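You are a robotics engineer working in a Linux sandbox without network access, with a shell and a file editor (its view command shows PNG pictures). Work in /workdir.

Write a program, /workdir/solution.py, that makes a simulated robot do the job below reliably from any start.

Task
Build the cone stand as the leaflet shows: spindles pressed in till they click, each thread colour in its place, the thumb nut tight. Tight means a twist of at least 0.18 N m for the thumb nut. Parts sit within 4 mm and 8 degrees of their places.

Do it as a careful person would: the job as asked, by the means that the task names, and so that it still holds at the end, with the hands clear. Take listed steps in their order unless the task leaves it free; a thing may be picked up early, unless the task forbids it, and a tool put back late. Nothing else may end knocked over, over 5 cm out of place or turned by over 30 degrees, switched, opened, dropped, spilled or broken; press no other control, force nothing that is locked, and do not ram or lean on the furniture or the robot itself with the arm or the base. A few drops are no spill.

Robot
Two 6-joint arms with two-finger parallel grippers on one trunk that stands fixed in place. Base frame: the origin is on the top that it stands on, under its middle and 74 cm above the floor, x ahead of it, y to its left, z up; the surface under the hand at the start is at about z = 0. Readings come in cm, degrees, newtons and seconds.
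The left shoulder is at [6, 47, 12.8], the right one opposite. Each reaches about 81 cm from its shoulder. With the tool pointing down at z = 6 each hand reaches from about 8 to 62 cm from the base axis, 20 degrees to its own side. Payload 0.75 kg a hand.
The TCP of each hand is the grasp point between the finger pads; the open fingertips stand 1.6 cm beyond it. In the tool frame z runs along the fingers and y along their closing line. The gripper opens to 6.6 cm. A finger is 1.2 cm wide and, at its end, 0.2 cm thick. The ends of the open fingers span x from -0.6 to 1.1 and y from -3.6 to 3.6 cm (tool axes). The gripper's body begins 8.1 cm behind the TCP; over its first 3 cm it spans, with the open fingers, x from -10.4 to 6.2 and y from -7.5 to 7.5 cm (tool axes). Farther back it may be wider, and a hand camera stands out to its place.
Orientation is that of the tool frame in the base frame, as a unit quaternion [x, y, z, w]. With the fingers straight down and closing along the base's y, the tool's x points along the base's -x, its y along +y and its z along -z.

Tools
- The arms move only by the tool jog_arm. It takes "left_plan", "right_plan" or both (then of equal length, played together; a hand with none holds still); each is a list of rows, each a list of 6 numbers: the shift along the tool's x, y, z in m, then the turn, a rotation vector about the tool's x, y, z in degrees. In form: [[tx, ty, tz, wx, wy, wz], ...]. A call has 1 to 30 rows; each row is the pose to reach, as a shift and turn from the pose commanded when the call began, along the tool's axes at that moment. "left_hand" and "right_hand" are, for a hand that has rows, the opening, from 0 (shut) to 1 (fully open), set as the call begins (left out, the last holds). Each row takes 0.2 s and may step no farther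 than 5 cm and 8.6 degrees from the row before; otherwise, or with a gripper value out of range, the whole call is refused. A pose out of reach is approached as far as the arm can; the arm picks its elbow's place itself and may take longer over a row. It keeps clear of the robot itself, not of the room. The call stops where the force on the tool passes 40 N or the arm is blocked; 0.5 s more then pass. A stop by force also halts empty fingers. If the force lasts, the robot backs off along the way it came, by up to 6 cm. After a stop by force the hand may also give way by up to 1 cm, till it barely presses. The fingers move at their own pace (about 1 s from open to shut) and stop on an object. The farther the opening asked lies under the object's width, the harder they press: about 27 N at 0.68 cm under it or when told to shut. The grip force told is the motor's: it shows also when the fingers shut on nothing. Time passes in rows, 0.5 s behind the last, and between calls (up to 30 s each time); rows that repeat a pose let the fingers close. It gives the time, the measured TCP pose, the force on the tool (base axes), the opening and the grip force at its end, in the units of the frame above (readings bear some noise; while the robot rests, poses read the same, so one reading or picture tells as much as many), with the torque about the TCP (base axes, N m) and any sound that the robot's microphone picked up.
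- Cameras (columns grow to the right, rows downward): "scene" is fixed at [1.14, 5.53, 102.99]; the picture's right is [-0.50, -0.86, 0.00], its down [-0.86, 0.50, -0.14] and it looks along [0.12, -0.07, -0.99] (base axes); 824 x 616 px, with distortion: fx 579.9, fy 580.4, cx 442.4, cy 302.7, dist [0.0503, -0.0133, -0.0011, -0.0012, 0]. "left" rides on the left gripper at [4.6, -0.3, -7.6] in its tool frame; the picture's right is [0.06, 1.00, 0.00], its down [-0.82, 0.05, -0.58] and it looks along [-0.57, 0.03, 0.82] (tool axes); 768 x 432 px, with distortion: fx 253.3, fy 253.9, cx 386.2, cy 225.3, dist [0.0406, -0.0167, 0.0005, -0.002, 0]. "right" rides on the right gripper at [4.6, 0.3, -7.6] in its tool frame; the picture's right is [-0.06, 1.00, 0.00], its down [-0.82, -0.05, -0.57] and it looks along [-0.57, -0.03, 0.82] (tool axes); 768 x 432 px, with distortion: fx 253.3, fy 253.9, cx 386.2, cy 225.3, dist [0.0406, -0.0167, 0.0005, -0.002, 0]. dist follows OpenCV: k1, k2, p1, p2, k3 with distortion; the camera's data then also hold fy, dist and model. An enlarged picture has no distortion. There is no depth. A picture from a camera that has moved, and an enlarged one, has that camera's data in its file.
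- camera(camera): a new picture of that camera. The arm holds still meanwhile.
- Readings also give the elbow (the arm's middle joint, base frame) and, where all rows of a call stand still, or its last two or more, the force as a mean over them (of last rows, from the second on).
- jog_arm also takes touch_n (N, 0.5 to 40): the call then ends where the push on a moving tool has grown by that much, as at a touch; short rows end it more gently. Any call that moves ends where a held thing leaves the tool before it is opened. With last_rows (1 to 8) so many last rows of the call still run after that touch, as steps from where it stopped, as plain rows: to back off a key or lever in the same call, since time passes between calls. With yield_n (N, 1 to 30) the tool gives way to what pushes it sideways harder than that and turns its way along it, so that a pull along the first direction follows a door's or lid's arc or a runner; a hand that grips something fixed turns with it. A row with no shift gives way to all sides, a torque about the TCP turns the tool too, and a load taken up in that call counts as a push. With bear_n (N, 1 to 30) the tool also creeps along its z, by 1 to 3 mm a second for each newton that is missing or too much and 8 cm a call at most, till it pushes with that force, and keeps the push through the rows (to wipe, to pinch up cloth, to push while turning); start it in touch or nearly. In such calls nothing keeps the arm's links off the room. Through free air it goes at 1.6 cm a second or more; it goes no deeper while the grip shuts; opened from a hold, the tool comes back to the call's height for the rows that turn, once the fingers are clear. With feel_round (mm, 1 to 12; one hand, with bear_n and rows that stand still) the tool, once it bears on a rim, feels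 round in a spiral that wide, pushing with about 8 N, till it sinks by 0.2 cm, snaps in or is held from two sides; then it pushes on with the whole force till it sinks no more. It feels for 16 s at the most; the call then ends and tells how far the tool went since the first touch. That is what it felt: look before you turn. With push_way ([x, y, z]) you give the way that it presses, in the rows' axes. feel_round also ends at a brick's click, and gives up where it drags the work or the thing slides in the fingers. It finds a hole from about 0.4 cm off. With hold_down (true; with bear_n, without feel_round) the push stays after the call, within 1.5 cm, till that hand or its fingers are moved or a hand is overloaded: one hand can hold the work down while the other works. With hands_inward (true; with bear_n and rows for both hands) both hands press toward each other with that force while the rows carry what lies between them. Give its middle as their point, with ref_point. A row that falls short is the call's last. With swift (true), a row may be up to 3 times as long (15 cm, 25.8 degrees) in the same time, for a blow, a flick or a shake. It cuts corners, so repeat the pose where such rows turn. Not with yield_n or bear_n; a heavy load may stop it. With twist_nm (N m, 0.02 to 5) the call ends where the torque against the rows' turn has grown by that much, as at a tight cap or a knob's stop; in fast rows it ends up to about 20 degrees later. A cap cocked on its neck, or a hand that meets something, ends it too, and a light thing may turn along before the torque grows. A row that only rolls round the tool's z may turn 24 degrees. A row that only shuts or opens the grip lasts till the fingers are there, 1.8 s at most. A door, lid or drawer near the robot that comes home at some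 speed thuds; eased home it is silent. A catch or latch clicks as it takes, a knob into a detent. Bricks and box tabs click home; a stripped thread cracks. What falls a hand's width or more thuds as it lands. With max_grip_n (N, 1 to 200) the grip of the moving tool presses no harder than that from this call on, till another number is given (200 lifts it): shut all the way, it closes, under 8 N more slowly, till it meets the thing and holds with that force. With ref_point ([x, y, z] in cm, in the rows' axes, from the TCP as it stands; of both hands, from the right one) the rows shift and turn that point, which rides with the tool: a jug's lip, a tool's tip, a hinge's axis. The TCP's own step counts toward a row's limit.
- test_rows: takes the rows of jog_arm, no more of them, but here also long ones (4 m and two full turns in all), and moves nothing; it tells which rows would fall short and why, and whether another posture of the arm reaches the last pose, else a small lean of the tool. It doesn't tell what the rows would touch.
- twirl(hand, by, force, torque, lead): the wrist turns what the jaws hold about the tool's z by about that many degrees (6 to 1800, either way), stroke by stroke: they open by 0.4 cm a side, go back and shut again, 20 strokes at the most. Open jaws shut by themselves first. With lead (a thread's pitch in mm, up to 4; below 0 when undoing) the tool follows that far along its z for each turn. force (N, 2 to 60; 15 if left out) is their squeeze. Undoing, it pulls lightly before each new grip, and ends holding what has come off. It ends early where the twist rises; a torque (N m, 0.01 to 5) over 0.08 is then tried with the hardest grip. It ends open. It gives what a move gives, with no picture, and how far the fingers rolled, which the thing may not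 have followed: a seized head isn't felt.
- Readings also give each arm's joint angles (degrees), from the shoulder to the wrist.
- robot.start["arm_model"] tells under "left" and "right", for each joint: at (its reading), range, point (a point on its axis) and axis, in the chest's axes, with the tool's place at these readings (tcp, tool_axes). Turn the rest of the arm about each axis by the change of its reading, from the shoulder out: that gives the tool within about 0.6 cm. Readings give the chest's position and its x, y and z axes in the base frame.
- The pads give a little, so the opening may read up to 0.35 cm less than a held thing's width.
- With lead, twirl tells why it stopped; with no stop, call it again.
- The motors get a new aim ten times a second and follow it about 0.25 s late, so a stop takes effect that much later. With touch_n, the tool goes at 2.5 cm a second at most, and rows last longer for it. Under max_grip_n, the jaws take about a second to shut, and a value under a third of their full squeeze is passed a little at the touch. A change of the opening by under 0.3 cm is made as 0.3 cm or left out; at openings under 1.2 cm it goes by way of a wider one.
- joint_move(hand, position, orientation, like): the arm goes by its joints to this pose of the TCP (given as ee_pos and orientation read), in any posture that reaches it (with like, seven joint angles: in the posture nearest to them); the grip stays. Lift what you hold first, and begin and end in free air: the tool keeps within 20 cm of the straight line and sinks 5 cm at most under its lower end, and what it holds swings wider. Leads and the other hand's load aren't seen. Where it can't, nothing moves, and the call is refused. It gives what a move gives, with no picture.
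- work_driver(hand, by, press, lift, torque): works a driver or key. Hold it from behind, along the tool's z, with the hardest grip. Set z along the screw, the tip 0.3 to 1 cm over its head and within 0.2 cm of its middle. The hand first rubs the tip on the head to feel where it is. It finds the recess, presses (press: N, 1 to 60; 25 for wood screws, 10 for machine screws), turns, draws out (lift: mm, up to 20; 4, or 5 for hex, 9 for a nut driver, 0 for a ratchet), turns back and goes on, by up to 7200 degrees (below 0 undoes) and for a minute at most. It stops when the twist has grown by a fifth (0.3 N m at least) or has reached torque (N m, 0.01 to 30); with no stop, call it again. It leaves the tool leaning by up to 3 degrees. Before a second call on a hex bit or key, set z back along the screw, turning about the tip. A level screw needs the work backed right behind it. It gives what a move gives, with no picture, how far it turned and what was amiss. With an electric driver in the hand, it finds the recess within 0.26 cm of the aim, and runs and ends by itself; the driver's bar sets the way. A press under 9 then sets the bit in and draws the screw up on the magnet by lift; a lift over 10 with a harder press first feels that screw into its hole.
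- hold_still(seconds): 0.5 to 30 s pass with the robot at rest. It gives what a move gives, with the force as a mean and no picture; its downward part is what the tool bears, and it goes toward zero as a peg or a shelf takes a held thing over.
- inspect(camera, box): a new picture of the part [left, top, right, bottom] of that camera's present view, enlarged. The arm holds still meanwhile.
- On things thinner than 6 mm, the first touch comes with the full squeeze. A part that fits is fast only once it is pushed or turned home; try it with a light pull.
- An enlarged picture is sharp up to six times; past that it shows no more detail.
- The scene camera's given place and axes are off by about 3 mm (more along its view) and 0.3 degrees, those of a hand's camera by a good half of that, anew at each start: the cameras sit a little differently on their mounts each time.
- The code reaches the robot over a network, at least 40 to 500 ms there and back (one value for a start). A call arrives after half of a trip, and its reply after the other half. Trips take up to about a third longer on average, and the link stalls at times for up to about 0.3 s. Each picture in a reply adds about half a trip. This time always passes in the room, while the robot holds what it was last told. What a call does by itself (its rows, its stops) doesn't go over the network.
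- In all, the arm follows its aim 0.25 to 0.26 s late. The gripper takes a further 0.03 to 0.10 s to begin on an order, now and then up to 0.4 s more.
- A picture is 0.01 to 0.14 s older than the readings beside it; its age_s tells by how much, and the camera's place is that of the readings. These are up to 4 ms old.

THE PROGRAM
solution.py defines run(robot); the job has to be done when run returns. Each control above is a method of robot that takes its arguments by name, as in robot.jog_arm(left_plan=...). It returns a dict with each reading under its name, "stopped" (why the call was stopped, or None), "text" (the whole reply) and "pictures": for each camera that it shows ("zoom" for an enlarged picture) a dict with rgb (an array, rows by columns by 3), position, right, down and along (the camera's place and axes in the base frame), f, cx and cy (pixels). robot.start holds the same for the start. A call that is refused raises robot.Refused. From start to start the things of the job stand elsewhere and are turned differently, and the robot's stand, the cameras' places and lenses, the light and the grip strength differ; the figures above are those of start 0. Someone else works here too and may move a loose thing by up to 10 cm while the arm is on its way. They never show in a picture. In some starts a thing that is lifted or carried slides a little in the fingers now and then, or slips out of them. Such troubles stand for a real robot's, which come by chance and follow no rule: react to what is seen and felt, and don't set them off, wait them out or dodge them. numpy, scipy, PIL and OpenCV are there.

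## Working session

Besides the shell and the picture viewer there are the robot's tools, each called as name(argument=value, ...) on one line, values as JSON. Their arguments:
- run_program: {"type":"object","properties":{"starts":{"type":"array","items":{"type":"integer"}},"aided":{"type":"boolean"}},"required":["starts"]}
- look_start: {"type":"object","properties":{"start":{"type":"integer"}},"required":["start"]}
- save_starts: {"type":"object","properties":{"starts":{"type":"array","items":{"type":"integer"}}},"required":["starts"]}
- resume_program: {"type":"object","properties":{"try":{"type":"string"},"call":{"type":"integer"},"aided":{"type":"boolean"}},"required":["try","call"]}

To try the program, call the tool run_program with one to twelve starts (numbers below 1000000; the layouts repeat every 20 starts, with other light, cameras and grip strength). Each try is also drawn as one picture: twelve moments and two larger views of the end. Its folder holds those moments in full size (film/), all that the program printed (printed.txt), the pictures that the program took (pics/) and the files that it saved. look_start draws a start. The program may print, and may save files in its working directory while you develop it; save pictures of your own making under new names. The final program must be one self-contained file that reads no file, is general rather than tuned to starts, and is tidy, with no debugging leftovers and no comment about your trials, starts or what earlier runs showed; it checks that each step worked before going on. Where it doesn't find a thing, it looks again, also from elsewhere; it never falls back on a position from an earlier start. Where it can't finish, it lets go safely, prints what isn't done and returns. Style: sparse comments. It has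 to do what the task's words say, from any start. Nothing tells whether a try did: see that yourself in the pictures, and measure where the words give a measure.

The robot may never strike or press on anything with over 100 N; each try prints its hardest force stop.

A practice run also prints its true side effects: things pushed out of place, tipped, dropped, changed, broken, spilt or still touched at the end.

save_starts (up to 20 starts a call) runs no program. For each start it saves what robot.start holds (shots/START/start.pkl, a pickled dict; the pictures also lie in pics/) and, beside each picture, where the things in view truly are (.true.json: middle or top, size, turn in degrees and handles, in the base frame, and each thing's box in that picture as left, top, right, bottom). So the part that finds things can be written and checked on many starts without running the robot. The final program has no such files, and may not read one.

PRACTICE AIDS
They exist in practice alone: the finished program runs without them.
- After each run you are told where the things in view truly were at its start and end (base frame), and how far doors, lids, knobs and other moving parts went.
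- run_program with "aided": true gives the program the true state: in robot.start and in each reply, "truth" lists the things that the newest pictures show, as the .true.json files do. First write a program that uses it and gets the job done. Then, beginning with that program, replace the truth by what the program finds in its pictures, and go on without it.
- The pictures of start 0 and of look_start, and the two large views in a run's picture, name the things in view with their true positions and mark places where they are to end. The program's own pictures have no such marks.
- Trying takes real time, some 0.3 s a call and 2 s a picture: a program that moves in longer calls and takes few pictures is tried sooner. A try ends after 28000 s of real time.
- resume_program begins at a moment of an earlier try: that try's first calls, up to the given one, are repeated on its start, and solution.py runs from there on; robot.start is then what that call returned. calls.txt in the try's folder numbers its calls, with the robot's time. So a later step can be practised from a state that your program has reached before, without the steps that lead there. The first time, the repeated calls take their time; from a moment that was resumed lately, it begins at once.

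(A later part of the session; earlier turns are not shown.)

```bash
cd /workdir && cat src/c_view.py src/d_arm.py
```

```text
# ---------------------------------------------------------------- pictures

class View:
    def __init__(self, picture):
        self.image = cv2.GaussianBlur(picture['rgb'].astype(np.float32), (0, 0), 0.7)
        self.size = np.array(self.image.shape[1::-1])
        axes = np.column_stack([picture['right'], picture['down'], picture['along']])
        self.T = pose(picture['position'], Rotation.from_matrix(axes).as_matrix())
        self.f = np.array([picture['f'], picture.get('fy', picture['f'])])
        self.centre = np.array([picture['cx'], picture['cy']])
        self.distortion = np.array(picture.get('dist', np.zeros(5)), float)
        self.hand = self.mount = None
        self.rgb = picture['rgb']  #dev

    @property
    def hand_screen(self):
        """The hand that carries the camera, if any."""
        return [(self.hand, self.T @ inv(self.mount), 0.25)] if self.hand else []

    def pixels(self, points):
        """Where points of the camera's frame show."""
        depth = np.maximum(points[..., 2], 1e-3)
        x, y = points[..., 0] / depth, points[..., 1] / depth
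        k1, k2, p1, p2 = self.distortion[:4]
        r2 = np.minimum(x * x + y * y, 3.6)
        gain = 1 + r2 * (k1 + k2 * r2)
        return np.stack([x * gain + 2 * p1 * x * y + p2 * (r2 + 2 * x * x),
                         y * gain + 2 * p2 * x * y + p1 * (r2 + 2 * y * y)], -1) * self.f + self.centre

    def project(self, points):
        return self.pixels(put(inv(self.T), points))

    def shows(self, uv):
        return ((uv > 2) & (uv < self.size - 3)).all(-1)

    def sample(self, uv, image=None):
        uv = uv.astype(np.float32)
        return cv2.remap(self.image if image is None else image, uv[..., 0], uv[..., 1], cv2.INTER_LINEAR,
                         borderMode=cv2.BORDER_REPLICATE)

    def tone(self, name):
        """A map in which a part of that colour stands out from its surroundings by about 1."""
        r, g, b = np.moveaxis(np.log(self.image + 8), 2, 0)
        return {'red': lambda: np.clip(r - np.maximum(g, b), 0.2, 0.6) / 0.25,
                'yellow': lambda: np.clip(np.minimum(r, g) - b - np.maximum(r - g - 0.2, 0), 0.1, 1) / 0.25,
                'blue': lambda: np.maximum(b - np.maximum(r, g), -0.1) / 0.2,
                'teal': lambda: np.maximum(np.minimum(g, b) - r, -0.1) / 0.18,
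                'wood': lambda: (r - b) / 0.25,
                'grey': lambda: (b - r) / 0.25,
                'white': lambda: np.minimum(np.minimum(r, g), b) / 0.2,
                'black': lambda: -np.maximum(np.maximum(r, g), b) / 0.7,
                'steel': lambda: g / 0.2}[name]()

    def trace(self, M, edges):
        """Pixels and outward normals of the edges of a body at M in the camera's frame."""
        points = put(M, edges[:, :3])
        uv = self.pixels(points)
        along, out = (self.pixels(points + 0.01 * edges[:, i:i + 3] @ M[:3, :3].T) - uv for i in (3, 6))
        normal = unit(along)[:, ::-1] * (1, -1)
        return uv, normal * np.where((out * normal).sum(1) < 0, -1, 1)[:, None]

    def seek(self, uv, normal, signs, reach):
        """How far along each normal the likeliest edge lies, and how strong it is."""
        steps = np.arange(-reach - 1.5, reach + 1.51, 0.5)
        spots = uv[:, None] + normal[:, None] * steps[:, None]
        across = normal[:, None, ::-1] * (1, -1)
        colours = sum(self.sample(spots + k * across) for k in (-2, -1, 0, 1, 2)) / 5
        change = colours[:, :-4] - colours[:, 4:]
        strength = norm(change, axis=2) / np.sqrt(colours[:, 2:-2].mean(2) + 20) / 1.6
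        strength *= (change.sum(2) * signs[:, None] >= 0) & self.shows(spots[:, 2:-2])
        a, b, c = strength[:, :-2], strength[:, 1:-1], strength[:, 2:]
        peaks = b * ((b >= a) & (b > c))
        steps = steps[3:-3]
        best = ((np.minimum(peaks, 3) ** 0.7 + 0.01 * peaks) * np.exp(-0.5 * (steps / reach) ** 2)).argmax(1)
        at = np.arange(len(uv)), best
        return steps[best] + 0.25 * (a - c)[at] / np.minimum((a - 2 * b + c)[at], -1e-6), peaks[at]


def in_sight(view, points, screens):
    """Which points show in the view past the screens, each a solid with its pose."""
    seen = view.shows(view.project(points))
    for solid, T, grown in screens + view.hand_screen:
        if seen.any():
            seen[seen] = ~solid.hides(put(inv(T), points[seen]), put(inv(T), view.T[:3, 3]), grown)
    return seen


def edges_in(view, kind, T, screens):
    edges = kind.edges(put(inv(T), view.T[:3, 3]))
    return edges[in_sight(view, put(T, edges[:, :3]), screens)]


def align(links, spreads, reaches, start=0):
    """Finds the small pose changes, within their spreads, that lay model edges on the edges in the pictures.

    A link is a view, edge samples and a function from the changes to the body's pose in that camera's frame.
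    Gives the changes and, for each link, which of its samples were matched.
    """
    size = 6 * len(spreads)
    firmness = 1 / np.r_[np.ravel(spreads), np.full(len(links), 0.4)] ** 2
    state = np.r_[np.zeros(size) + np.ravel(start), np.zeros(len(links))]
    owner = np.concatenate([np.full(len(edges), k) for k, (_, edges, _) in enumerate(links)])

    def changes(x):
        return [nudge(d) for d in x[:size].reshape(-1, 6)]

    for reach in reaches:
        now, tried = changes(state), [changes(state + step) for step in 0.01 * np.eye(size, len(state))]
        rows = []
        for k, (view, edges, place) in enumerate(links):
            if len(edges):
                uv, normal = view.trace(place(now), edges)
                span = max(1.5, round(reach * view.f[0] / np.median(put(place(now), edges[:, :3])[:, 2])))
                slopes = np.zeros((len(edges), len(state)))
                for i, other in enumerate(tried):
                    slopes[:, i] = ((view.pixels(put(place(other), edges[:, :3])) - uv) * normal).sum(1) / 0.01
                slopes[:, size + k] = edges[:, 9]
                offset, strength = view.seek(uv + normal * edges[:, 9:] * state[size + k], normal, edges[:, 9], span)
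                rows.append(np.c_[slopes, offset, strength, np.full(len(edges), span)])
        if not rows:
            return changes(state), [np.zeros(0, bool)] * len(links)
        rows = np.vstack(rows)
        slopes, (offset, strength, span) = rows[:, :-3], rows[:, -3:].T
        step = np.zeros(len(state))
        for share in (1, 0.5, 0.3, 0.2):
            scale = np.maximum(share * span, 0.7)
            weight = np.clip((strength - 0.25) / 0.8, 0, 1) / (1 + ((offset - slopes @ step) / scale) ** 2) ** 2
            step = np.linalg.solve(slopes.T @ (slopes * weight[:, None]) + np.diag(firmness),
                                   slopes.T @ (weight * offset) - firmness * state)
        state += step
    matched = (abs(offset - slopes @ step) < np.maximum(0.6 * span, 1)) & (strength > 0.45)
    DEV.overlay(links, changes(state), matched, owner)  #dev
    return changes(state), [matched[owner == k] for k in range(len(links))]


def share_of(matched):
    return sum(map(np.sum, matched)) / max(sum(map(len, matched)), 14)


def rim_pairs(view, kind, T, width):
    """Pairs of points just inside and just outside the outline of a part at T."""
    eye = put(inv(T), view.T[:3, 3])
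    edges = kind.edges(eye)
    rays = unit(edges[:, :3] - eye)
    out = width * unit(np.cross(rays, edges[:, 3:6]))
    first, second = (kind.solid.hides(edges[:, :3] + side * out + 30 * rays, eye) for side in (-1, 1))
    out, points = (out * np.where(first, 1, -1)[:, None])[first != second], edges[first != second, :3]
    every = slice(None, None, len(points) // 45 + 1)
    return put(T, (points - out)[every]), put(T, (points + out)[every])


def scan(view, kind, poses, radius, step=0.35):
    """Places within a radius of the poses where the outline of a part shows by its colour: (score, pose), best first."""
    tone = view.tone(kind.tone)
    found = []
    for T in poses:
        cells = max(1, int(min(radius, 0.06 * norm(T[:3, 3] - view.T[:3, 3])) / step))
        grid = step * box(range(-cells, cells + 1), range(-cells, cells + 1), (0,))
        pitch = (2 * cells + 1) * step
        tiles = range(-round(radius / pitch - 0.01), round(radius / pitch - 0.01) + 1)
        peaks = []
        for shift in pitch * box(tiles, tiles, (0,)):
            tile = pose(shift) @ T
            if not view.shows(view.project(put(tile, kind.solid.corners))).any():
                continue
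            inner, outer = (view.project(p + grid[:, None]) for p in rim_pairs(view, kind, tile, max(step, 0.3)))
            if inner.shape[1] < 6:
                continue
            contrast = view.sample(inner, tone) - view.sample(outer, tone)
            contrast = np.tanh(1.3 * np.maximum(abs(contrast) if kind.tone == 'steel' else contrast, -0.3))
            score = np.where(view.shows(inner) & view.shows(outer), contrast, 0.3).mean(1)
            top = cv2.dilate(score.reshape(2 * cells + 1, -1), np.ones((5, 5))).ravel()
            peaks += [(score[k], shift + grid[k]) for k in np.flatnonzero((score >= top) & (score > 0.42))]
        kept = []
        for score, shift in sorted(peaks, key=lambda pair: -pair[0])[:150]:
            if all(norm(shift - other) > 2 for other in kept):
                kept.append(shift)
                found.append((score, pose(shift) @ T))
    return sorted(found, key=lambda pair: -pair[0])


# ---------------------------------------------------------------- arms

UPPER_ARM, ELBOW_BEND, FOREARM, WRIST = 30.6, 11.23, 30.0, 19.97
LOWEST = np.array([-74.5, -100, 20, -165, 14, -170])  # the waist stops short of the robot's own body
HIGHEST = np.array([74.5, 66, 172, 165, 121, 170])
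FRICTION = np.array([0.27, 0.55, 0.45, 0.06, 0.08, 0.2])
UNFELT = np.array([0.04, 0.05, 0.06, 0.03, 0.03, 0.2])
GIVE = np.array([0, 0.19, 0.28, 0, 0, 0])  # degrees for each N m
WIDEST = 6.6


def wrist_point(u):
    """The wrist's distance from the waist's axis and its height over the shoulder."""
    a, b = np.radians([u[1] + ELBOW_BEND, u[1] + u[2]])
    return UPPER_ARM * np.sin(a) + FOREARM * np.sin(b), UPPER_ARM * np.cos(a) + FOREARM * np.cos(b)


def fold(out, up):
    """Shoulder and elbow angles that put the wrist there."""
    bend = np.arccos(np.clip((out ** 2 + up ** 2 - UPPER_ARM ** 2 - FOREARM ** 2) / (2 * UPPER_ARM * FOREARM), -1, 1))
    rise = np.arctan2(out, up) - np.arctan2(FOREARM * np.sin(bend), UPPER_ARM + FOREARM * np.cos(bend))
    return np.degrees(rise) - ELBOW_BEND, np.degrees(bend) + ELBOW_BEND


class Arm:
    """Keeps the joint readings u, and a model of where the tool truly is for them."""

    def __init__(self, robot, name):
        self.robot, self.name = robot, name
        self.side = 1 if name == 'left' else -1
        self.shoulder = np.add(robot.start['chest position'], (6, 47 * self.side, 0))
        self.offsets, self.shift, self.fix = np.zeros(6), np.zeros(3), np.eye(4)
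        self.slack = np.zeros(6)
        self.held = self.grasp = self.width = self.pushed = None
        self.clicked = False
        self.read(robot.start)
        self.lens = View(robot.start['pictures'][name])
        self.told_mount = inv(self.forward(self.u)) @ self.lens.T
        self.mount = self.told_mount.copy()
        self.home = np.array([-12 * self.side, -25, 105, 0, 85, 0.0])

    def forward(self, u):
        out, up = wrist_point(u)
        R = spin(u[0]) @ spin(u[1] + u[2], 1) @ spin(u[3]) @ spin(u[4], 1) @ spin(u[5])
        return pose(self.shoulder + put(spin(u[0]), (out, 0, up)) + WRIST * R[:3, 2], R)

    def inverse(self, T):
        wrist = T[:3, 3] - WRIST * T[:3, 2] - self.shoulder
        waist, (shoulder, elbow) = heading_of(wrist), fold(norm(wrist[:2]), wrist[2])
        M = spin(-shoulder - elbow, 1) @ spin(-waist) @ T
        return np.array([waist, shoulder, elbow, heading_of(M[:2, 2]), angle_of(M[:3, 2], UP),
                         heading_of((-M[2, 0], M[2, 1]))])

    def tool_at(self, u):
        return pose(self.shift) @ self.forward(u + self.offsets) @ self.fix

    def joints_for(self, T):
        return self.inverse(pose(-self.shift) @ T @ inv(self.fix)) - self.offsets

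    @property
    def tool(self):
        return self.tool_at(self.u)

    def elbow_room(self, u):
        """How much farther the upper arm may lean out toward the wall on the right."""
        return 8 + UPPER_ARM * np.sin(np.radians(u[1])) * np.sin(np.radians(u[0])) * (self.side < 0)

    def reaches(self, u):
        return (u > LOWEST).all() and (u < HIGHEST).all() and u[2] + self.offsets[2] > ELBOW_BEND + 5 and self.elbow_room(u) > 0

    def strain(self, T):
        """How awkward the posture for T is; infinite out of reach."""
        u = self.joints_for(T)
        if not self.reaches(u):
            return np.inf
        cramps = np.array([(62 - u[2]) / 14, (35 - u[4]) / 20, (abs(u[0]) - 70) / 6, (u[2] - 160) / 10])
        return (np.maximum(cramps, 0) ** 2).sum() + (u[3] / 90) ** 2 + (u[5] / 120) ** 2

    def bones(self, u):
        """Points along the middle of the upper arm and the forearm."""
        a = np.radians(u[1] + ELBOW_BEND)
        elbow = UPPER_ARM * np.array([np.sin(a), 0, np.cos(a)])
        out, up = wrist_point(u)
        return self.shoulder + put(spin(u[0]), np.r_[np.linspace(elbow / 2, elbow, 4), np.linspace(elbow, (out, 0, up), 9)])

    def read(self, reply):
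        self.reply = reply
        self.u = self.inverse(pose(reply[self.name + '_ee_pos'],
                                   Rotation.from_quat(reply[self.name + '_orientation']).as_matrix()))
        self.gap = reply[self.name + '_finger_gap']
        self.force = np.array(reply[self.name + '_contact_force'])
        self.clicked |= any(sound in reply.get('text', '') for sound in ('snap', 'click'))
        self.follow()

    def follow(self):
        if self.held:
            self.held.T = self.tool @ inv(self.grasp)

    def aim(self, u, slack):
        """The command that brings the soft joints to rest at u, given the way each last turned."""
        return self.forward(u + np.array([0, -0.02 * wrist_point(u)[0], -0.58, 0, -0.12, 0]) + FRICTION * slack)

    def rows(self, path):
        rest, slack = self.u if self.pushed is None else self.pushed, self.slack
        back = inv(self.aim(rest, slack))
        rows, slacks = [], []
        for u in path:
            turning = abs(u - rest) > UNFELT
            rest, slack = np.where(turning, u, rest), np.where(turning, np.sign(u - rest), slack)
            change = back @ self.aim(rest, slack)
            rows.append((change[:3, 3] / 100).tolist() + angles(change).tolist())
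            slacks.append(slack)
        return rows, slacks

    def play(self, path, gap=None, touching=False, **options):
        """Runs through the joint readings of the path; says why if it was stopped.

        A touching tool may end short of the path's end, and the next move sets out from that end.
        """
        if gap is not None:
            options[self.name + '_hand'] = float(np.clip(gap / WIDEST, 0, 1))
        for part in np.array_split(np.array(path), -(-len(path) // 30)):
            rows, slacks = self.rows(part)
            before = self.u, self.slack  #dev
            try:
                self.read(self.robot.jog_arm(**{self.name + '_plan': rows}, **options))
            except self.robot.Refused as error:
                raise Trouble('a move was refused: %s' % error)
            DEV.keep('moves', (self.name, before, part, slacks[-1], self.u, options, {k: v for k, v in self.reply.items() if k != 'pictures'}))  #dev
            DEV.heard(self)  #dev
            stopped = self.reply['stopped']
            self.slack = slacks[norm(part - self.u, axis=1).argmin() if stopped else -1]
            self.pushed = part[-1] if touching and not stopped else None
            if self.held and (self.gap < 0.6 or 'left the tool' in str(stopped)):
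                raise self.dropped()
            if stopped:
                return stopped

    def dropped(self):
        thing, self.held = self.held, None
        thing.T = raised(thing.T, MAT - thing.corners[:, 2].min())
        return Lost(thing)

    def paced(self, at, pace):
        """Rows along the joint path at(0..1), about pace cm apart, that ease in and out."""
        shares = np.linspace(0, 1, 41)
        poses = [self.forward(at(s)) for s in shares]
        steps = [max(norm(A[:3, 3] - B[:3, 3]), 0.5 * norm(angles(inv(A) @ B))) + 1e-6 for A, B in zip(poses, poses[1:])]
        count = int(sum(steps) / pace * 1.2) + 2
        eased = np.cumsum(np.minimum(np.minimum(np.arange(count) + 1, (count - np.arange(count)) ** 1.5 / 2), 2.5))
        eased = np.interp(eased / eased[-1] * sum(steps), np.r_[0, np.cumsum(steps)], shares)
        return [at(s) for s in eased]

    def straight(self, T, pace=1.5):
        start = self.tool
        return self.paced(lambda share: self.joints_for(between(start, T, share)), pace)

    def slide(self, T, pace=1.5, **options):
        path = self.straight(T, pace)
        if not all((u > LOWEST - 5).all() and (u < HIGHEST + 4).all() for u in path):
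            raise Trouble('a straight move is out of reach')
        return self.play(path, **options)

    def rates(self, point):
        """How a point of the tool shifts and how the tool turns for a degree of each joint."""
        T = self.tool
        moved = [self.tool_at(self.u + step) for step in 0.1 * np.eye(6)]
        return np.array([np.r_[put(M, point) - put(T, point), angles(M @ inv(T))] for M in moved]).T / 0.1

    def steered(self, T, point):
        """Readings that put a point of the tool where it is at T, if possible without the sticky waist and elbow."""
        miss = np.r_[put(T, point) - put(self.tool, point), angles(T @ inv(self.tool))]
        rates, weights = self.rates(point) * (0, 1, 0, 1, 1, 1), np.repeat((200, 1), 3)
        step = np.linalg.lstsq(rates * weights[:, None], miss * weights, rcond=None)[0]
        return self.u + step if norm((miss - rates @ step)[3:]) < 2 else self.joints_for(T)

    def trim(self, T, point, within=0.1, tries=2):
        """Brings a point of the tool onto its place at T, in height only roughly."""
        for _ in range(tries):
            miss = put(T, point) - put(self.tool, point)
            DEV.note('  trim', miss, angles(T @ inv(self.tool)))  #dev
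            if norm(miss[:2]) < within and abs(miss[2]) < 0.2:
                break
            self.play([self.steered(raised(T, -miss[2] * (abs(miss[2]) < 0.2)), point)] * 2)

    def creep(self, T, point):
        """A short step toward T that adds to the push of the steps before it."""
        start = self.u if self.pushed is None else self.pushed
        self.play([start + self.steered(T, point) - self.u] * 2, touching=True)

    def relax(self):
        if self.pushed is not None:
            self.play(np.linspace(self.pushed, self.u, 3)[1:])

    def bear(self, T, point, newtons):
        """Presses straight down with a point of the tool, which keeps its place at T but for the height."""
        u = self.joints_for(raised(T, put(self.tool, point)[2] - put(T, point)[2]))
        u = u - GIVE * newtons * np.degrees(self.rates(point)[2]) / 100
        self.play(np.linspace(self.u if self.pushed is None else self.pushed, u, 4)[1:], touching=True)

    def jaws(self, gap, **options):
        touching = self.pushed is not None
        self.play([self.pushed if touching else self.u] * 3, gap, touching, **options)

    def trust(self, view):
        """Corrects the model by the true pose of the camera in its latest view."""
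        self.fix = self.fix @ inv(self.tool) @ view.T @ inv(self.mount)
        self.follow()

    def screens(self):
        upper = pose(self.shoulder) @ spin(self.u[0]) @ spin(self.u[1] + ELBOW_BEND, 1)
        lower = upper @ pose(UPPER_ARM * UP) @ spin(self.u[2] - ELBOW_BEND, 1)
        return [(hand_solid(round(self.gap, 1)), self.tool, 0.25), (LIMB, upper, 0), (LIMB, lower, 0)]

    def cloud(self):
        sleeve = lathe((-3, 3), (0, 4.5), (3, 3), sides=6)
        return np.vstack([put(self.tool, hand_solid(round(self.gap)).cloud), (self.bones(self.u)[:, None] + sleeve).reshape(-1, 3)])

    @property
    def load(self):
        return self.held and (self.held.kind.solid, self.grasp)

    def look(self, points=None):
        """A picture by the hand's camera, enlarged round the points if there are any."""
        self.lens.T = self.tool @ self.mount
        frame = None if points is None else zoom_box(self.lens, points)
        if frame:
            reply = self.robot.inspect(camera=self.name, box=frame)
        else:
            reply = self.robot.camera(camera=self.name)
        DEV.truth = reply.get('truth', [])  #dev
        view = View(reply['pictures']['zoom' if frame else self.name])
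        self.u = self.inverse(view.T @ inv(self.told_mount))
        self.follow()
        view.T, view.mount, view.hand = self.tool @ self.mount, self.mount, hand_solid(round(self.gap, 1))
        return view


def zoom_box(view, points):
    uv = np.clip(view.project(points), 0, view.size)
    half = np.maximum((uv.max(0) - uv.min(0)) / 2, view.size / 9)
    half = view.size * (half / view.size).max()
    if half[0] < 0.42 * view.size[0]:
        centre = np.clip((uv.max(0) + uv.min(0)) / 2, half, view.size - half)
        return [int(v) for v in np.r_[centre - half, centre + half]]
```

```bash
cd /workdir && sed -n 1,75p old/src_018/i_fit.py; cat src/e_room.py
```

```text
# ---------------------------------------------------------------- fitting parts

STANDOFF = 2.2
PLAY = {BASE: (0.1, 0.1, 0.005, 0.01, 0.01, 0.3), SPINDLE: (0.03, 0.03, 0.05, 1.5, 1.5, 0.01),
        MAST: (0.03, 0.03, 0.1, 0.8, 0.8, 1.5), BAR: (0.3, 0.3, 0.3, 1.5, 1.5, 3), None: (0.15, 0.15, 0.3, 1.5, 1.5, 0.01)}


def watch(room, watcher, point, others):
    """Brings a free hand's camera to where it sees the point, from another side than the others."""
    cloud, screens = room.cloud(watcher), room.screens([room.other(watcher).held, watcher])
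    targets = point + box((-0.8, 0.8), (-0.8, 0.8), (0.3, 1.6))
    poses = [sighting(watcher, point, heading, tilt, distance, off_axis) for heading in range(0, 360, 15)
             for tilt, off_axis in ((10, 32), (25, 28), (40, 22), (55, 16)) for distance in (21, 27, 34)]
    options = []
    for T in poses + [watcher.tool]:
        ray = put(T, watcher.mount[:3, 3]) - point
        if angle_of(-ray, put(pose(R=T), spin(-24, 1)[:3, 2])) < 17:
            alike = sum(max(0, 60 - min(angle_of(ray, other), angle_of(ray, -other))) / 12 for other in others)
            stays = np.allclose(T, watcher.tool)
            options.append((watcher.strain(T) + norm(ray) / 12 + abs(angle_of(ray, UP) - 56) / 20 + alike - 1.5 * stays, T))
    best = 12, None
    for cost, T in sorted(options, key=lambda option: option[0]):
        if cost >= best[0]:
            break
        eye = put(T, watcher.mount[:3, 3])
        hidden = np.any([solid.hides(put(inv(at), targets), put(inv(at), eye), grown) for solid, at, grown in screens], 0)
        cost += 5 * hidden.mean()
        if cost < best[0] and room.clearance(watcher, watcher.joints_for(T), WIDEST, cloud) > 2.2:
            best = cost, T
    DEV.note('watch', best[0])  #dev
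    if best[1] is not None and not np.allclose(best[1], watcher.tool):
        room.travel(watcher, best[1], WIDEST)
    return best[1] is not None


def gauge(room, views, marks, scales=(1, 0.4)):
    """Measures the base, the marks on it and a held part in the views, given by arm.

    Gives the share of the edges that matched for each of these things.
    """
    base, arms = room.base, list(views)
    holder = arms[0] if arms[0].held else None
    things = [base] + [mark for mark in marks if mark is not base] + [arms[0].held] * bool(holder)
    spreads = [PLAY.get(thing.kind, PLAY[None]) for thing in things] + [(0.25, 0.25, 0.2, 0.5, 0.5, 0.5)] * len(arms)
    if holder:
        spreads[len(things) - 1] = 0.25, 0.06, 0.25, 0.7, 3, 0.7
    for scale in scales:
        tools, in_hand = [arm.tool for arm in arms], holder and inv(holder.grasp)

        def placed(D, i):
            if holder and things[i] is holder.held:
                return tools[0] @ D[len(things)] @ about(PINCH, D[i]) @ in_hand
            T = about(things[i].T[:3, 3], D[i]) @ things[i].T
            return about(base.T[:3, 3], D[0]) @ T if i else T

        def camera(D, k):
            return tools[k] @ D[len(things) + k] @ arms[k].mount

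        def link(i, k):
            view, thing = views[arms[k]], things[i]
            return view, edges_in(view, thing.kind, thing.T, room.screens([thing])), lambda D: inv(camera(D, k)) @ placed(D, i)

        links = [link(i, k) for i in range(len(things)) for k in range(len(arms))]
        D, matched = align(links, scale * np.array(spreads), scale * np.array([0.6, 0.45, 0.3, 0.22]))
        if scale < 1: DEV.shot('gauge ' + things[-1].name)  #dev
        DEV.note('  gauge', *[x for t, d in zip(things + arms, D) for x in (t.name[-4:], np.r_[d[:3, 3], angles(d)])], ' '.join('%d/%d' % (m.sum(), len(m)) for m in matched))  #dev
        poses = [placed(D, i) for i in range(len(things))]
        room.move(base, poses[0])
        for thing, T in zip(things, poses):
            thing.T = T
        for k, arm in enumerate(arms):
            views[arm].T, arm.fix = camera(D, k), arm.fix @ D[len(things) + k]
        if holder:
            holder.grasp = inv(holder.held.T) @ holder.tool
    return {thing: share_of(matched[i * len(arms):(i + 1) * len(arms)]) for i, thing in enumerate(things)}
# ---------------------------------------------------------------- the room and ways through it

SWEEP = np.array([1, 1, 1, 0.5, 0.5, 0.4])


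def explore(start, goal, advance):
    """Grows a tree of free moves from each end, toward random postures, till they meet. Gives waypoints or None."""
    random, trees = np.random.default_rng(), ([[start]], [[goal]])
    low, high = np.maximum(np.minimum(start, goal) - 35, LOWEST), np.minimum(np.maximum(start, goal) + 35, HIGHEST)
    for count in range(500):
        target, tips = random.uniform(low, high), [None, None]
        for side in (count % 2, 1 - count % 2):
            near = min(trees[side], key=lambda branch: norm((branch[-1] - target) * SWEEP))
            target = advance(near[-1], target)
            tips[side] = near + [target]
            trees[side].append(tips[side])
        if np.allclose(tips[0][-1], tips[1][-1]):
            way, short = tips[0] + tips[1][-2::-1], [start]
            while len(way) > 1:
                way = way[next((k for k in range(len(way) - 1, 1, -1) if np.allclose(advance(way[0], way[k]), way[k])), 1):]
                short.append(way[0])
            DEV.note('  explored', count, len(short))  #dev
            return short


class Room:
    """The arms and everything they must keep clear of."""

    def __init__(self, robot):
        self.robot = robot
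        self.arms = [Arm(robot, 'left'), Arm(robot, 'right')]
        self.things, self.mat = [], None
        self.misses = []  # kinds and places at which a close look found nothing
        self.scene_shift = np.zeros(3)
        self.furniture = [(TRUNK, np.eye(4))] + [(ARM_FOOT, pose(arm.shoulder * (1, 1, 0))) for arm in self.arms]

    def other(self, arm):
        return self.arms[arm is self.arms[0]]

    def all(self, kind):
        return [thing for thing in self.things if thing.kind is kind]

    @property
    def base(self):
        return self.all(BASE)[0]

    def riders(self, carrier):
        return [each for thing in self.things if thing.carrier is carrier for each in [thing] + self.riders(thing)]

    def loose(self, kind):
        return [thing for thing in self.all(kind) if thing not in self.riders(self.base)]

    def move(self, thing, T):
        change = T @ inv(thing.T)
        for each in [thing] + self.riders(thing):
            each.T = change @ each.T

    def off_mat(self, point):
        """How far the point lies outside the mat's rim."""
        return (abs(put(inv(self.mat.T), point)[:2]) - BOARD.solid.high[:2]).max() if self.mat else 0

    def scene(self):
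        reply = self.robot.camera(camera='scene')
        DEV.truth = reply.get('truth', [])  #dev
        view = View(reply['pictures']['scene'])
        view.T = pose(self.scene_shift) @ view.T
        return view

    def screens(self, but=()):
        return ([(thing.kind.solid, thing.T, 0.1) for thing in self.things if thing not in but]
                + [screen for arm in self.arms if arm not in but for screen in arm.screens()] + [(TRUNK, np.eye(4), 0.3)])

    def solids(self, but=()):
        return (self.furniture + ([(RESTS, self.mat.T), (CLUTTER, self.mat.T)] if self.mat else [])
                + [(thing.kind.solid, thing.T) for thing in self.things if thing not in but])

    def taken(self, point, but=()):
        return any(solid.distance(T, point[None]) < 0.3 for solid, T in self.solids(but) if solid not in (RESTS, CLUTTER))

    def cloud(self, arm=None, but=()):
        """Surface points of all things, and of the arm that is not this one."""
        points = [put(T, solid.cloud) for solid, T in self.solids(but)]
        return np.vstack(points + [self.other(arm).cloud()] if arm else points)

    def clearance(self, arm, u, gap, cloud, load=None, floor=MAT):
        """The room left round the arm at u, and round its load: a solid with the tool's pose in its frame."""
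        T, hand = arm.tool_at(u), hand_solid(round(gap, 1))
        heights = put(T, hand.corners)[:, 2] - floor
        high = cloud[cloud[:, 2] > 9]
        room = [hand.distance(T, cloud, HAND_MARGINS), heights[2 * len(FINGER):].min() - 1,
                heights.min() + 0.6, arm.elbow_room(u) + 2.2, norm(high[:, None] - arm.bones(u)[-6:], axis=2).min() - 4.5]
        if load:
            solid, at = load[0], T @ inv(load[1])
            room += [solid.distance(at, cloud), put(at, solid.corners)[:, 2].min() - floor]
        return min(room)

    def route(self, arm, goal):
        """Joint waypoints to the goal: up, over and down as low as leaves room, else any way round."""
        cloud, start = self.cloud(arm, [arm.held]), arm.u
        ends = [(arm.forward(u)[:3, 3], self.clearance(arm, u, arm.gap, cloud, arm.load)) for u in (start, goal)]

        def lifted(u, height, farthest):
            out = min(wrist_point(u)[0], farthest, np.sqrt(max(59.5 ** 2 - height ** 2, 0)))
            while arm.elbow_room(np.r_[u[0], fold(out, height)]) < 0.5:
                out += 1
            shift = put(spin(u[0]), (out - wrist_point(u)[0], 0, height - wrist_point(u)[1]))
            return np.clip(arm.inverse(pose(shift) @ arm.forward(u)), LOWEST, HIGHEST)

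        def advance(a, b, room):
            """The last posture on the way from a to b that leaves the room, or near the ends nearly as much as they do."""
            for u in np.linspace(a, b, int(abs((b - a) * SWEEP).max() / 1.6) + 2)[1:]:
                wanted = min(room, *(spare - 0.3 + 0.05 * room * norm(arm.forward(u)[:3, 3] - end) for end, spare in ends))
                if self.clearance(arm, u, arm.gap, cloud, arm.load) < wanted or wrist_point(u)[1] > 52:
                    break
                a = u
            return a

        ways = [[start, goal]]
        for farthest, rise in [(60, rise) for rise in (0, 3, 7, 12, 18)] + [(38, rise) for rise in (3, 10, 20)]:
            height = min(max(wrist_point(u)[1] for u in (start, goal)) + rise, 48)
            ways.append([start] + [lifted(u, height, out) for u, out in (
                (start, 60), (start, farthest), (goal, farthest), (goal, 60))] + [goal])
        for room, way in product((2.4, 1.6), ways):
            if all(np.allclose(advance(a, b, room), b) for a, b in zip(way, way[1:])):
                return way
        DEV.note('explore', np.array([e[1] for e in ends]))  #dev
        return explore(start, goal, lambda a, b: advance(a, b, 1.6))

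    def travel(self, arm, goal, gap=None, alone=False):
        """Moves through free air to a tool pose or to joint readings. An idle arm in the way is parked first."""
        if np.shape(goal) == (4, 4):
            if norm(goal[:3, 3] - arm.tool[:3, 3]) > 8:
                arm.fix = np.eye(4)
            goal = arm.joints_for(goal)
        other = self.other(arm)
        alone = alone or other.held or other.pushed is not None
        if not alone and self.clearance(arm, goal, WIDEST, other.cloud(), arm.load, -9) < 2:
            self.park(other, True)
        way = self.route(arm, goal)
        if way is None and not alone and self.park(other, True):
            way = self.route(arm, goal)
        if way is None:
            raise Trouble('no free way for the %s arm' % arm.name)
        way = np.array(way)
        along = np.r_[0, np.cumsum(norm(np.diff(way, axis=0), axis=1) + 1e-6)]
        path = arm.paced(lambda s: np.array([np.interp(s * along[-1], along, joint) for joint in way.T]), 3.0)
        stopped = arm.play(path, gap)
        if stopped or norm(arm.forward(arm.u)[:3, 3] - arm.forward(goal)[:3, 3]) > 2:
            DEV.note('travel', arm.reply['text'])  #dev
            raise Trouble('the %s arm did not get there: %s' % (arm.name, stopped))

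    def park(self, arm, alone=False):
        if abs(arm.u - arm.home).max() > 5:
            self.travel(arm, arm.home, alone=alone)
            return True
```

```bash
cd /workdir && cat src/j_job.py src/h_pick.py
```

```text
# ---------------------------------------------------------------- the thumb nut

THREAD, PITCH = 0.75, 0.1  # how far the nut has to be screwed down, and how far it goes in a turn
TIGHT = 0.22


def strokes_for(room, nut, at):
    """The arm and the grip that turn the nut farthest in one stroke, with the first and the last angle."""
    cloud, best = room.cloud(but=[nut]), (np.inf,)
    for arm, grip in product(room.arms, grips(NUT)):
        costs = []
        for angle in range(0, 360, 10):
            T = at(grip, angle, THREAD)
            cost = max(arm.strain(T), arm.strain(T @ pose((0, 0, -3))) - 4)
            costs.append(cost if cost < 4 and room.clearance(arm, arm.joints_for(T), 3.9, cloud) > 0.2 else np.inf)
        for first, length in product(range(36), range(3, 16)):
            cost = grip.cost + max(costs[k % 36] for k in range(first, first + length + 1)) - length
            if cost < best[0]:
                best = cost, arm, grip, 10 * (first + length), 10 * first
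    if best[0] == np.inf:
        raise Trouble('the thumb nut is out of reach')
    return best[1:]


def tighten(room, seat):
    """Screws the nut down, stroke by stroke, till the twist ends two strokes in a row."""
    nut, axis = room.all(NUT)[0], Seat(seat.carrier, pose(TENON * UP), 1.0)

    def at(grip, angle, height):
        return axis.above(pose(axis.T[:3, 3], room.base.T) @ spin(angle) @ grip.T, height)

    def arc(begin, end, step):
        return [arm.joints_for(at(grip, angle, height)) for angle in np.linspace(begin, end, int(abs(end - begin) / step) + 2)[1:]]

    arm, grip, first, last = strokes_for(room, nut, at)
    DEV.note('strokes', arm.name, angle_of(grip.T[:3, 2], -UP), first, last)  #dev
    room.travel(arm, at(grip, first, axis.height_of(nut)) @ pose((0, 0, -3)), 3.9)
    measure(room, arm, axis)
    height, stops, squeeze = axis.height_of(nut), 0, 15
    arm.slide(at(grip, first, height), 0.7)
    for stroke in range(int(2.2 * 360 * THREAD / PITCH / (first - last))):
        if stroke % 3 == 0 or height < 0.2 or stops:
            share = measure(room, arm, axis, min(stops, 1))[nut]
            height = max(axis.height_of(nut), 0) if share > 0.4 else height
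            DEV.note('  nut', share, axis.height_of(nut))  #dev
        if stops >= 2 and height < 0.25:
            DEV.nut_test(room, arm, at, grip, first, height)  #dev
            return arm.slide(arm.tool @ pose((0, 0, -3)), 1.0)
        arm.trim(at(grip, first, height), PINCH, 0.15, 1)
        arm.jaws(0, max_grip_n=squeeze)
        path = arc(first, last, 8 if height > 0.15 else 5)
        stopped = arm.play(path + path[-1:], twist_nm=TIGHT)
        angle = first - (first - last) * (norm(np.array(path) - arm.u, axis=1).argmin() + 1) / len(path)
        stops = stops + 1 if stopped and arm.gap > 2 else 0
        DEV.nut(arm, 'stroke %d %.0f %s' % (stroke, first - angle, stopped))  #dev
        squeeze += 2 * (height < 0.05 and not stopped)
        height = max(height - PITCH * (first - angle) / 360, 0)
        arm.play([arm.u] * 3 + arc(angle, first, 8), 3.9)
    raise Trouble('the thumb nut does not get tight')


# ---------------------------------------------------------------- the job

def find_base(room):
    """Finds the base and the mat that it stands on."""
    room.things, room.mat = [], None
    for least, swings in product((0.78, 0.6), ((0, 0), (70, 0), (-35, 30))):
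        for arm, swing in zip(room.arms, swings):
            room.travel(arm, arm.home + swing * np.eye(6)[0], WIDEST)
        view = room.scene()
        if not survey(room, [view], least, least < 0.7, PARTS[:1]):
            break
    else:
        raise Trouble('the base is not to be seen')
    shift = (MAT - room.base.T[2, 3]) * UP
    room.scene_shift, view.T, room.base.T = room.scene_shift + shift, pose(shift) @ view.T, pose(shift) @ room.base.T
    survey(room, [view], 0.65, parts=PARTS[:2])
    guess = pose(room.base.middle * (1, 1, 0))
    room.mat = Thing('mat', BOARD, likeliest(scan(view, BOARD, [guess], 18, 0.8) + [(0.1, guess)])[1])
    return view


def get_ready(room):
    """Calibrates both arms and finds all parts."""
    views = [find_base(room)]
    survey(room, views, 0.8)
    for arm in room.arms:
        views += calibrate(room, arm)[:2]
        room.park(arm)
    shift = np.mean([arm.shift for arm in room.arms], 0) * (1, 1, 0)
    room.scene_shift = room.scene_shift - shift
    for arm in room.arms:
        arm.shift = arm.shift - shift
    for item in room.things + views + [room.mat]:
        item.T = pose(-shift) @ item.T
    missing = survey(room, views[1:], 0.8)
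    for arm in room.arms:
        for view in overview(room, arm) if missing else ():
            views.append(view)
            missing = survey(room, [view], 0.8)
            if not missing:
                break
        room.park(arm)
    missing = missing and survey(room, views, 0.62) and survey(room, views, 0.6, True)
    if set(missing) - {'leaflet'}:
        raise Trouble('this is not to be seen: ' + ', '.join(missing))


def empty_hands(room):
    for arm in room.arms:
        if arm.held:
            set_down(room, arm, free_places(room, arm.held))


def put_aside(room, thing, place):
    DEV.note('stopover', thing.name, place and put(place.place, thing.kind.solid.middle), place and heading_of(place.T[:3, 0]))  #dev
    arm = place and pick(room, [thing], place)
    if not arm:
        room.misses.append((thing.kind, thing.middle))
        raise Lost(thing)
    set_down(room, arm, [place] + free_places(room, thing))


def fetch(room, things, seat):
    """Takes one of the things, by way of a stopover on the mat if no grip suits both its place and its seat."""
    empty_hands(room)
    for _ in range(3):
        refresh(room, room.scene())
        arm = pick(room, things, seat)
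        if arm:
            return arm
        put_aside(room, things[0], stopover(room, things[0], seat))
    raise Trouble('no grip suits the %s' % things[0].name)


def make_room(room, to_come):
    """Lays the long parts out anew that no grip would suit once the steps before theirs are done."""
    empty_hands(room)
    later = {}
    for _, kind, seat, _ in to_come:
        thing = next(thing for thing in room.loose(kind) if thing not in later)
        with supposing(later):
            easy = kind not in (MAST, BAR) or plan(room, [thing], seat, 8)[1]
            seated = seat.T
        place = not easy and stopover(room, thing, seat, later)
        if place:
            put_aside(room, thing, place)
        later[thing] = seated


def recover(room, trouble):
    for arm in room.arms:
        withdraw(room, arm)
    if isinstance(trouble, Lost):
        look_again(room, trouble.thing)
    elif isinstance(trouble, Unfit):
        empty_hands(room)
    else:
        for arm in sorted(room.arms, key=lambda arm: bool(arm.held)):
            room.park(arm)


def persist(room, task, tries=8):
    """Does the task, and takes it up again after a mishap."""
    trouble = None
    for _ in range(tries):
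        try:
            if trouble:
                recover(room, trouble)
            return task()
        except Trouble as error:
            trouble = error
            DEV.trouble(room, error)  #dev
    raise trouble


def fit(room, kind, seat, how):
    """Fits a part of that kind; after a mishap it goes on with the same part."""
    things, arm = room.loose(kind), None

    def task():
        nonlocal things, arm
        if not (arm and (arm.held or things[0].carrier)):
            arm = None
            arm = fetch(room, things, seat)
            things, arm.clicked = [arm.held], False
        part = things[0]
        try:
            if arm.held:
                how(room, arm, seat)
                let_go(arm)
        except Lost as lost:
            if lost.thing is not part or norm((part.T - seat.T)[:2, 3]) > 3:
                raise
            arm.jaws(min(arm.width + 1.1, WIDEST))
        confirm(room, arm, part, seat)
        if kind is SPINDLE and not arm.clicked:
            part.T, part.carrier = raised(part.T, 0.5), None
            raise Trouble('the spindle has not clicked')

    persist(room, task)


def press_in(room, arm, seat):
    insertion = enter(room, arm, seat, [(seat.entry, 0.22)])
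    for most in (20, 26, 32):
        insertion.press(np.linspace(6, most, 4), seat.entry + 0.5)
        DEV.note('CLICK', arm.clicked)  #dev
        if arm.clicked:
            return
        arm.relax()
        if not insertion.is_in(0.22):
            raise Trouble('the spindle is not in its hole')
    arm.clicked = insertion.height < 0.1 - seat.entry


def slide_on(room, arm, seat):
    insertion = enter(room, arm, seat, [(seat.entry, min(0.7, seat.entry / 2))])
    insertion.sink(seat.entry - insertion.drop, 1.2)


def seat_bar(room, arm, seat):
    insertion = enter(room, arm, seat, [(seat.entry, 0.6), (TENON - SHAFT, 0.5)])
    insertion.sink(insertion.mouth - 0.1)


def on_spindle(room, hole, height):
    """The seat on the hole's spindle at that height over the base's foot."""
    spindle = min(room.all(SPINDLE), key=lambda thing: norm(thing.T[:3, 3] - put(room.base.T, (*hole, 0))))
    return Seat(spindle, pose((0, 0, height - SPINDLE_FOOT)), SPINDLE_FOOT + 8.5 - height, (0.3, 1.2, 2.2))


def steps(room):
    """The leaflet's steps: what each is called, the kind of part, its seat and the way to fit it."""
    base, mast = room.base, room.all(MAST)[0]
    for hole in sorted(HOLES, key=lambda hole: put(base.T, (*hole, 0))[1]):
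        yield 'spindles', SPINDLE, Seat(base, pose((*hole, SPINDLE_FOOT)), PLATE - SPINDLE_FOOT), press_in
    for name, kinds, height in (('foam pads', [PAD] * 3, PLATE), ('cone holders', [HOLDER] * 3, PLATE + 1), ('cones', CONES, PLATE + 1)):
        for k in (1, 0, 2):
            yield name, kinds[k], on_spindle(room, HOLES[k], height), slide_on
    yield 'mast', MAST, Seat(base, pose((*SOCKET, PLATE)), SOCKET_TOP - PLATE), slide_on
    yield 'guide bar', BAR, Seat(mast, pose(SHAFT * UP), STUD - SHAFT), seat_bar
    yield 'thumb nut', NUT, Seat(mast, pose((TENON + THREAD) * UP), STUD - TENON - THREAD), slide_on


def build(room, to_do):
    persist(room, lambda: get_ready(room), 3)
    DEV.stage(room, 'ready')  #dev
    for index, (name, kind, seat, how) in enumerate(steps(room)):
        if index < DEV.first: continue  #dev
        del to_do[:to_do.index(name)]
        if kind is CONES[1]:
            with suppress(Trouble):
                persist(room, lambda: make_room(room, list(steps(room))[index:]), 4)
        fit(room, kind, seat, how)
        DEV.stage(room, 'step%d' % index)  #dev
    persist(room, lambda: tighten(room, seat), 3)


def leave(room):
    """Puts down what is still held and takes the hands away."""
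    for arm in room.arms:
        with suppress(Trouble):
            withdraw(room, arm)
    with suppress(Trouble):
        empty_hands(room)
    for arm in room.arms:
        with suppress(Trouble):
            room.park(arm)


def run(robot):
    room = Room(robot)
    to_do = ['spindles', 'foam pads', 'cone holders', 'cones', 'mast', 'guide bar', 'thumb nut']
    try:
        build(room, to_do)
        print('The cone stand is built.')
    except Trouble as trouble:
        print('Stopped, as %s. Not done: %s.' % (trouble, ', '.join(to_do)))
    leave(room)
# ---------------------------------------------------------------- grasping

PINCH = np.array([0.45, 0, 0.9])
HOVER = 5.5


class Grip:
    """A way to hold a part: the tool's pose in the part's frame."""

    def __init__(self, kind, point, width, heading, tilt, cost):
        self.T = pose(point) @ lean(heading, tilt) @ pose(-PINCH)
        self.T = raised(self.T, max(0, (0.5 if kind is NUT else 0.25) - put(self.T, FINGER)[:, 2].min()))
        self.centred = norm(point[:2]) < 1
        self.width, self.cost = width, cost + (abs(tilt) / 30) ** 1.5 + (tilt < 0)
        self.openings = {min(width + 1.3, WIDEST): 1.5, min(width + 2.2, WIDEST): 0}
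        self.fits = hand_solid(round(max(self.openings), 1)).distance(self.T, kind.solid.cloud, HAND_MARGINS) > 0.15


@lru_cache(None)
def grips(kind):
    tilts = (0, 10, 20, 28, 35, 42, 50, 57, 64, 70, -10, -20, -30, -40, -50, -60) + (78, 86, -70, -80) * (kind is MAST)
    if kind is BAR:
        spots = [((0, 0, 0.6), 2.6, 0, 0), ((-3.5, 0, 0.6), 1.3, 0, 0)]
        spots += [((-6.4, y, 0.6), 1.8, 90, abs(y) / 4) for y in (-2.8, 2.8, -6.8, 6.8)]
        found = [Grip(kind, point, width, heading + back, tilt, cost)
                 for point, width, heading, cost in spots for back in (0, 180) for tilt in tilts]
    else:
        heights, width = {SPINDLE: ((4.0, 5.5, 7.0), 1.0), PAD: ((0.5,), 5.6), HOLDER: ((3.2,), 2.9), MAST: ((13.5, 12, 15, 17), 1.4),
                          NUT: ((1.0,), 2.6)}.get(kind, ((6.6,), 4.4))
        found = [Grip(kind, (0, 0, height), width, 0, tilt, k) for k, height in enumerate(heights) for tilt in tilts]
    return [grip for grip in found if grip.fits]


def floor_under(thing):
    return min(thing.corners[:, 2].min(), MAT)


def pick_poses(thing, grip):
    """The poses of the tool for a grip, each with the pose from which it comes."""
    floor = floor_under(thing)
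    for S in thing.kind.spins:
        T = thing.T @ S @ grip.T
        if T[2, 2] < -0.3 and abs(T[2, 1]) < 0.3:
            T = raised(T, np.clip(floor + 0.2 - put(T, FINGER)[:, 2].min(), 0, 0.6))
            yield T, T @ pose((0, 0, -HOVER)), raised(T, 3.5)


class Seat:
    """Where a part goes: its pose on a carrier, and how far it slides on from the mouth."""

    def __init__(self, carrier, place, entry, drops=(0.0,)):
        self.carrier, self.place, self.entry, self.drops = carrier, place, entry, drops

    @property
    def T(self):
        return self.carrier.T @ self.place

    def above(self, T, height):
        return pose(height * self.carrier.T[:3, 2]) @ T

    def height_of(self, thing):
        return (thing.T[:3, 3] - self.T[:3, 3]) @ self.carrier.T[:3, 2]


def place_poses(kind, seat, grasp, drop=0.0):
    """The seated poses of the tool, each with the poses that it passes."""
    for S in kind.spins:
        T = seat.T @ S @ grasp
        yield seat.above(T, drop), seat.above(T, seat.entry + 2), seat.above(T, drop) @ pose((0, 0, -4))


def easiest(room, arm, options, opening, cloud, floor, limit=np.inf):
    """The option, a list of poses, with least strain and most room: (cost, its first pose)."""
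    best = limit, None
    for strain, poses in options:
        if strain >= best[0]:
            break
        clear = 9
        for T in poses:
            clear = min(clear, room.clearance(arm, arm.joints_for(T), opening, cloud, floor=floor))
            if clear < 0.3:
                break
        if clear >= 0.3 and strain + 3 * max(0, 0.8 - clear) < best[0]:
            best = strain + 3 * max(0, 0.8 - clear), poses[0]
    return best


def by_strain(arm, options):
    options = [(max(arm.strain(T) for T in poses), poses) for poses in options]
    return sorted((option for option in options if option[0] < np.inf), key=lambda option: option[0])


def placing(room, arm, kind, seat, grasp, opening, cloud, limit=np.inf):
    """The best way to seat a part: (cost, the tool's seated pose, the height over it at which to let go)."""
    best = limit, None, 0
    for drop in seat.drops:
        options = by_strain(arm, place_poses(kind, seat, grasp, drop))
        cost, T = easiest(room, arm, options, opening, cloud, MAT - 0.2, best[0] - drop)
        if T is not None:
            best = cost + drop, seat.above(T, -drop), drop
    return best


def plan(room, things, seat, limit):
    """The best way under the limit to take one of the things to the seat: its cost and (thing, arm, grip, opening, pose)."""
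    kind, clouds = things[0].kind, {thing: room.cloud(but=[thing]) for thing in things}
    choices = []
    for arm, grip in product(room.arms, [grip for grip in grips(kind) if grip.cost < limit and (grip.centred or not seat.entry)]):
        places = by_strain(arm, place_poses(kind, seat, grip.T))
        for thing in things if places else ():
            picks = by_strain(arm, pick_poses(thing, grip))
            for opening, extra in grip.openings.items() if picks else ():
                choices.append((grip.cost + extra + picks[0][0] + places[0][0], thing, arm, grip, opening, picks))
    best = None
    for bound, thing, arm, grip, opening, picks in sorted(choices, key=lambda choice: choice[0]):
        if bound >= limit:
            break
        cost = grip.cost + grip.openings[opening]
        more, T = easiest(room, arm, picks, opening, clouds[thing], floor_under(thing), limit - cost)
        if T is not None:
            cost += more
            more, at, _ = placing(room, arm, kind, seat, grip.T, min(grip.width + 1, WIDEST), clouds[thing], limit - cost)
            if at is not None:
                limit, best = cost + more, (thing, arm, grip, opening, T)
    return limit, best


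def free_places(room, thing):
    """Seats on the mat with room for the thing, the roomiest and nearest first."""
    kind, cloud = thing.kind, put(inv(room.mat.T), room.cloud(but=[thing]))
    cloud = cloud[cloud[:, 2] < 3]
    fallen = kind in (SPINDLE, MAST)
    places = []
    for yaw in range(0, 360, 30) if fallen or not kind.round else [0]:
        stance = resting(kind, (0, 0), yaw, fallen)
        half = abs(put(stance, kind.solid.corners)[:, :2]).max(0)
        for place in box(range(-12, 13, 3), range(-30, 31, 3), (0,)):
            T = pose(place) @ stance
            if (abs(place[:2]) + np.minimum(half, 4) < BOARD.solid.high[:2] - 0.5).all():
                spare = kind.solid.distance(T, cloud)
                if spare > 1.5 and not room.taken(put(room.mat.T, place + 1.5 * UP), [thing]):
                    places.append((norm((put(room.mat.T, place) - thing.middle)[:2]) - 10 * spare, T))
    return [Seat(room.mat, T, 0) for _, T in sorted(places, key=lambda pair: pair[0])]


@contextmanager
def supposing(poses):
    present = {thing: thing.T for thing in poses}
    for thing in poses:
        thing.T = poses[thing]
    yield
    for thing in poses:
        thing.T = present[thing]


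def stopover(room, thing, seat, later=()):
    """A place to which the thing can be taken now, and from which to its seat when things stand as they will later."""
    places = free_places(room, thing)
    best = 30, None
    for batch in (places[k::len(places) // 30 + 1] for k in range(len(places) // 30 + 1)):
        onward = []
        for place in batch:
            with supposing({**dict(later), thing: place.T}):
                onward.append(plan(room, [thing], seat, 12)[0])
        for k in np.argsort(np.floor(onward), kind='stable')[:sum(np.array(onward) < 12)][:12]:
            cost, way = plan(room, [thing], batch[k], best[0] - onward[k] - 1)
            if way:
                best = cost + onward[k], batch[k]
        if best[1]:
            DEV.cost = best[0]  #dev
            return best[1]


def settled(view, kind, T, floor):
    """The level pose on the floor that looks most like T from the camera."""
    middle = put(T, kind.solid.middle)
    if T[2, 2] > 0.8 or not kind.round:
        axis = T[:3, abs(T[2, :3]).argmax()]
        axis = axis * np.sign(axis[2])
        T = about(middle, pose(R=turn(unit(np.cross(axis, UP)) * angle_of(axis, UP)))) @ T
    ray = middle - view.T[:3, 3]
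    return pose(ray * (floor - put(T, kind.solid.corners)[:, 2].min()) / ray[2]) @ T


def locate(room, arm, thing):
    """Finds the thing again with the hand's camera; whether it did."""
    kind, screens, floor = thing.kind, room.screens([thing]), thing.corners[:, 2].min()
    for radius in (4 if kind is MAST else 2.5, 13):
        near = (thing.corners[:, None] + box((-2.5, 2.5), (-2.5, 2.5), (0,))).reshape(-1, 3)
        view = arm.look(near if radius < 5 else None)
        poses = [thing.T] + [thing.T @ about(kind.solid.middle, spin(180, 0))] * (kind is MAST)
        merit, seen = spot(room, view, kind, poses, radius, [thing])
        if merit > 0.45:
            slim, reaches = kind in (SPINDLE, MAST), (0.4, 0.25, 0.12, 0.08)
            T, share, _ = refine(view, kind, settled(view, kind, seen, floor), screens, 0.05 if slim else 0.2, 0.1, reaches)
            tilted, better, _ = refine(view, kind, seen, screens, 0.4, 8, reaches)
            DEV.note('locate', thing.name, merit, np.array([share, better]), 'moved', (T - thing.T)[:3, 3], 'z', T[2, 3], 'free', angle_of(tilted[:3, 2], UP), (tilted - T)[:3, 3])  #dev
            on_rim = abs(room.off_mat(T[:3, 3])) < kind.solid.high[1] + 1.5
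            if better > share + (0.07 if on_rim else 0.2) and not slim:
                T, share = tilted, better
            refine(view, kind, T, screens, 0.01, 0.01, (0.08,)); DEV.shot(thing.name)  #dev
            if share > 0.5:
                thing.T = T
                return True
    room.misses.append((kind, thing.middle))
    thing.carrier = None
    return False


def pick(room, things, seat):
    """Takes one of the things with a grip that suits the seat. Gives the arm, or None if there is no such grip."""
    for attempt in range(4):
        cost, choice = plan(room, things, seat, 20)
        if not choice:
            return None
        thing, arm, grip, opening, T = choice
        DEV.note('plan', thing.name, arm.name, cost, opening, 'tilt', angle_of(grip.T[:3, 2], -UP), 'at', put(grip.T, PINCH), arm.joints_for(T))  #dev
        room.travel(arm, T @ pose((0, 0, -HOVER)), opening)
        before, middle = thing.T, thing.middle
        if not locate(room, arm, thing):
            raise Lost(thing)
        T = thing.T @ inv(before) @ T
        if norm(thing.middle - middle) < 1.3 and norm(angles(thing.T @ inv(before))) < 5 + 4 * attempt and arm.strain(T) < np.inf:
            break
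    else:
        raise Trouble('the %s does not keep still' % thing.name)
    arm.slide(T @ pose((0, 0, -2.2)))
    arm.trim(T @ pose((0, 0, -2.2)), PINCH, 0.2, 1)
    arm.slide(T, 0.7)
    arm.trim(T, PINCH, 0.1, 3)
    arm.jaws(0, max_grip_n=6 if thing.kind is PAD else 200)
    DEV.note('grip', thing.name, arm.gap, grip.width, put(inv(T), put(arm.tool, PINCH)) - PINCH, arm.reply[arm.name + '_grasp_force'])  #dev
    if not grip.width - 0.7 < arm.gap < grip.width + 0.5:
        arm.jaws(opening)
        arm.slide(T @ pose((0, 0, -HOVER)))
        raise Trouble('the fingers missed the %s' % thing.name)
    miss = put(inv(T), put(arm.tool, PINCH)) - PINCH
    arm.held, arm.grasp, arm.width = thing, inv(thing.T) @ T @ pose(miss * (1, 0, 1)), arm.gap
    thing.carrier = None
    arm.slide(raised(arm.tool, 3.5), 1.0)
    return arm
```

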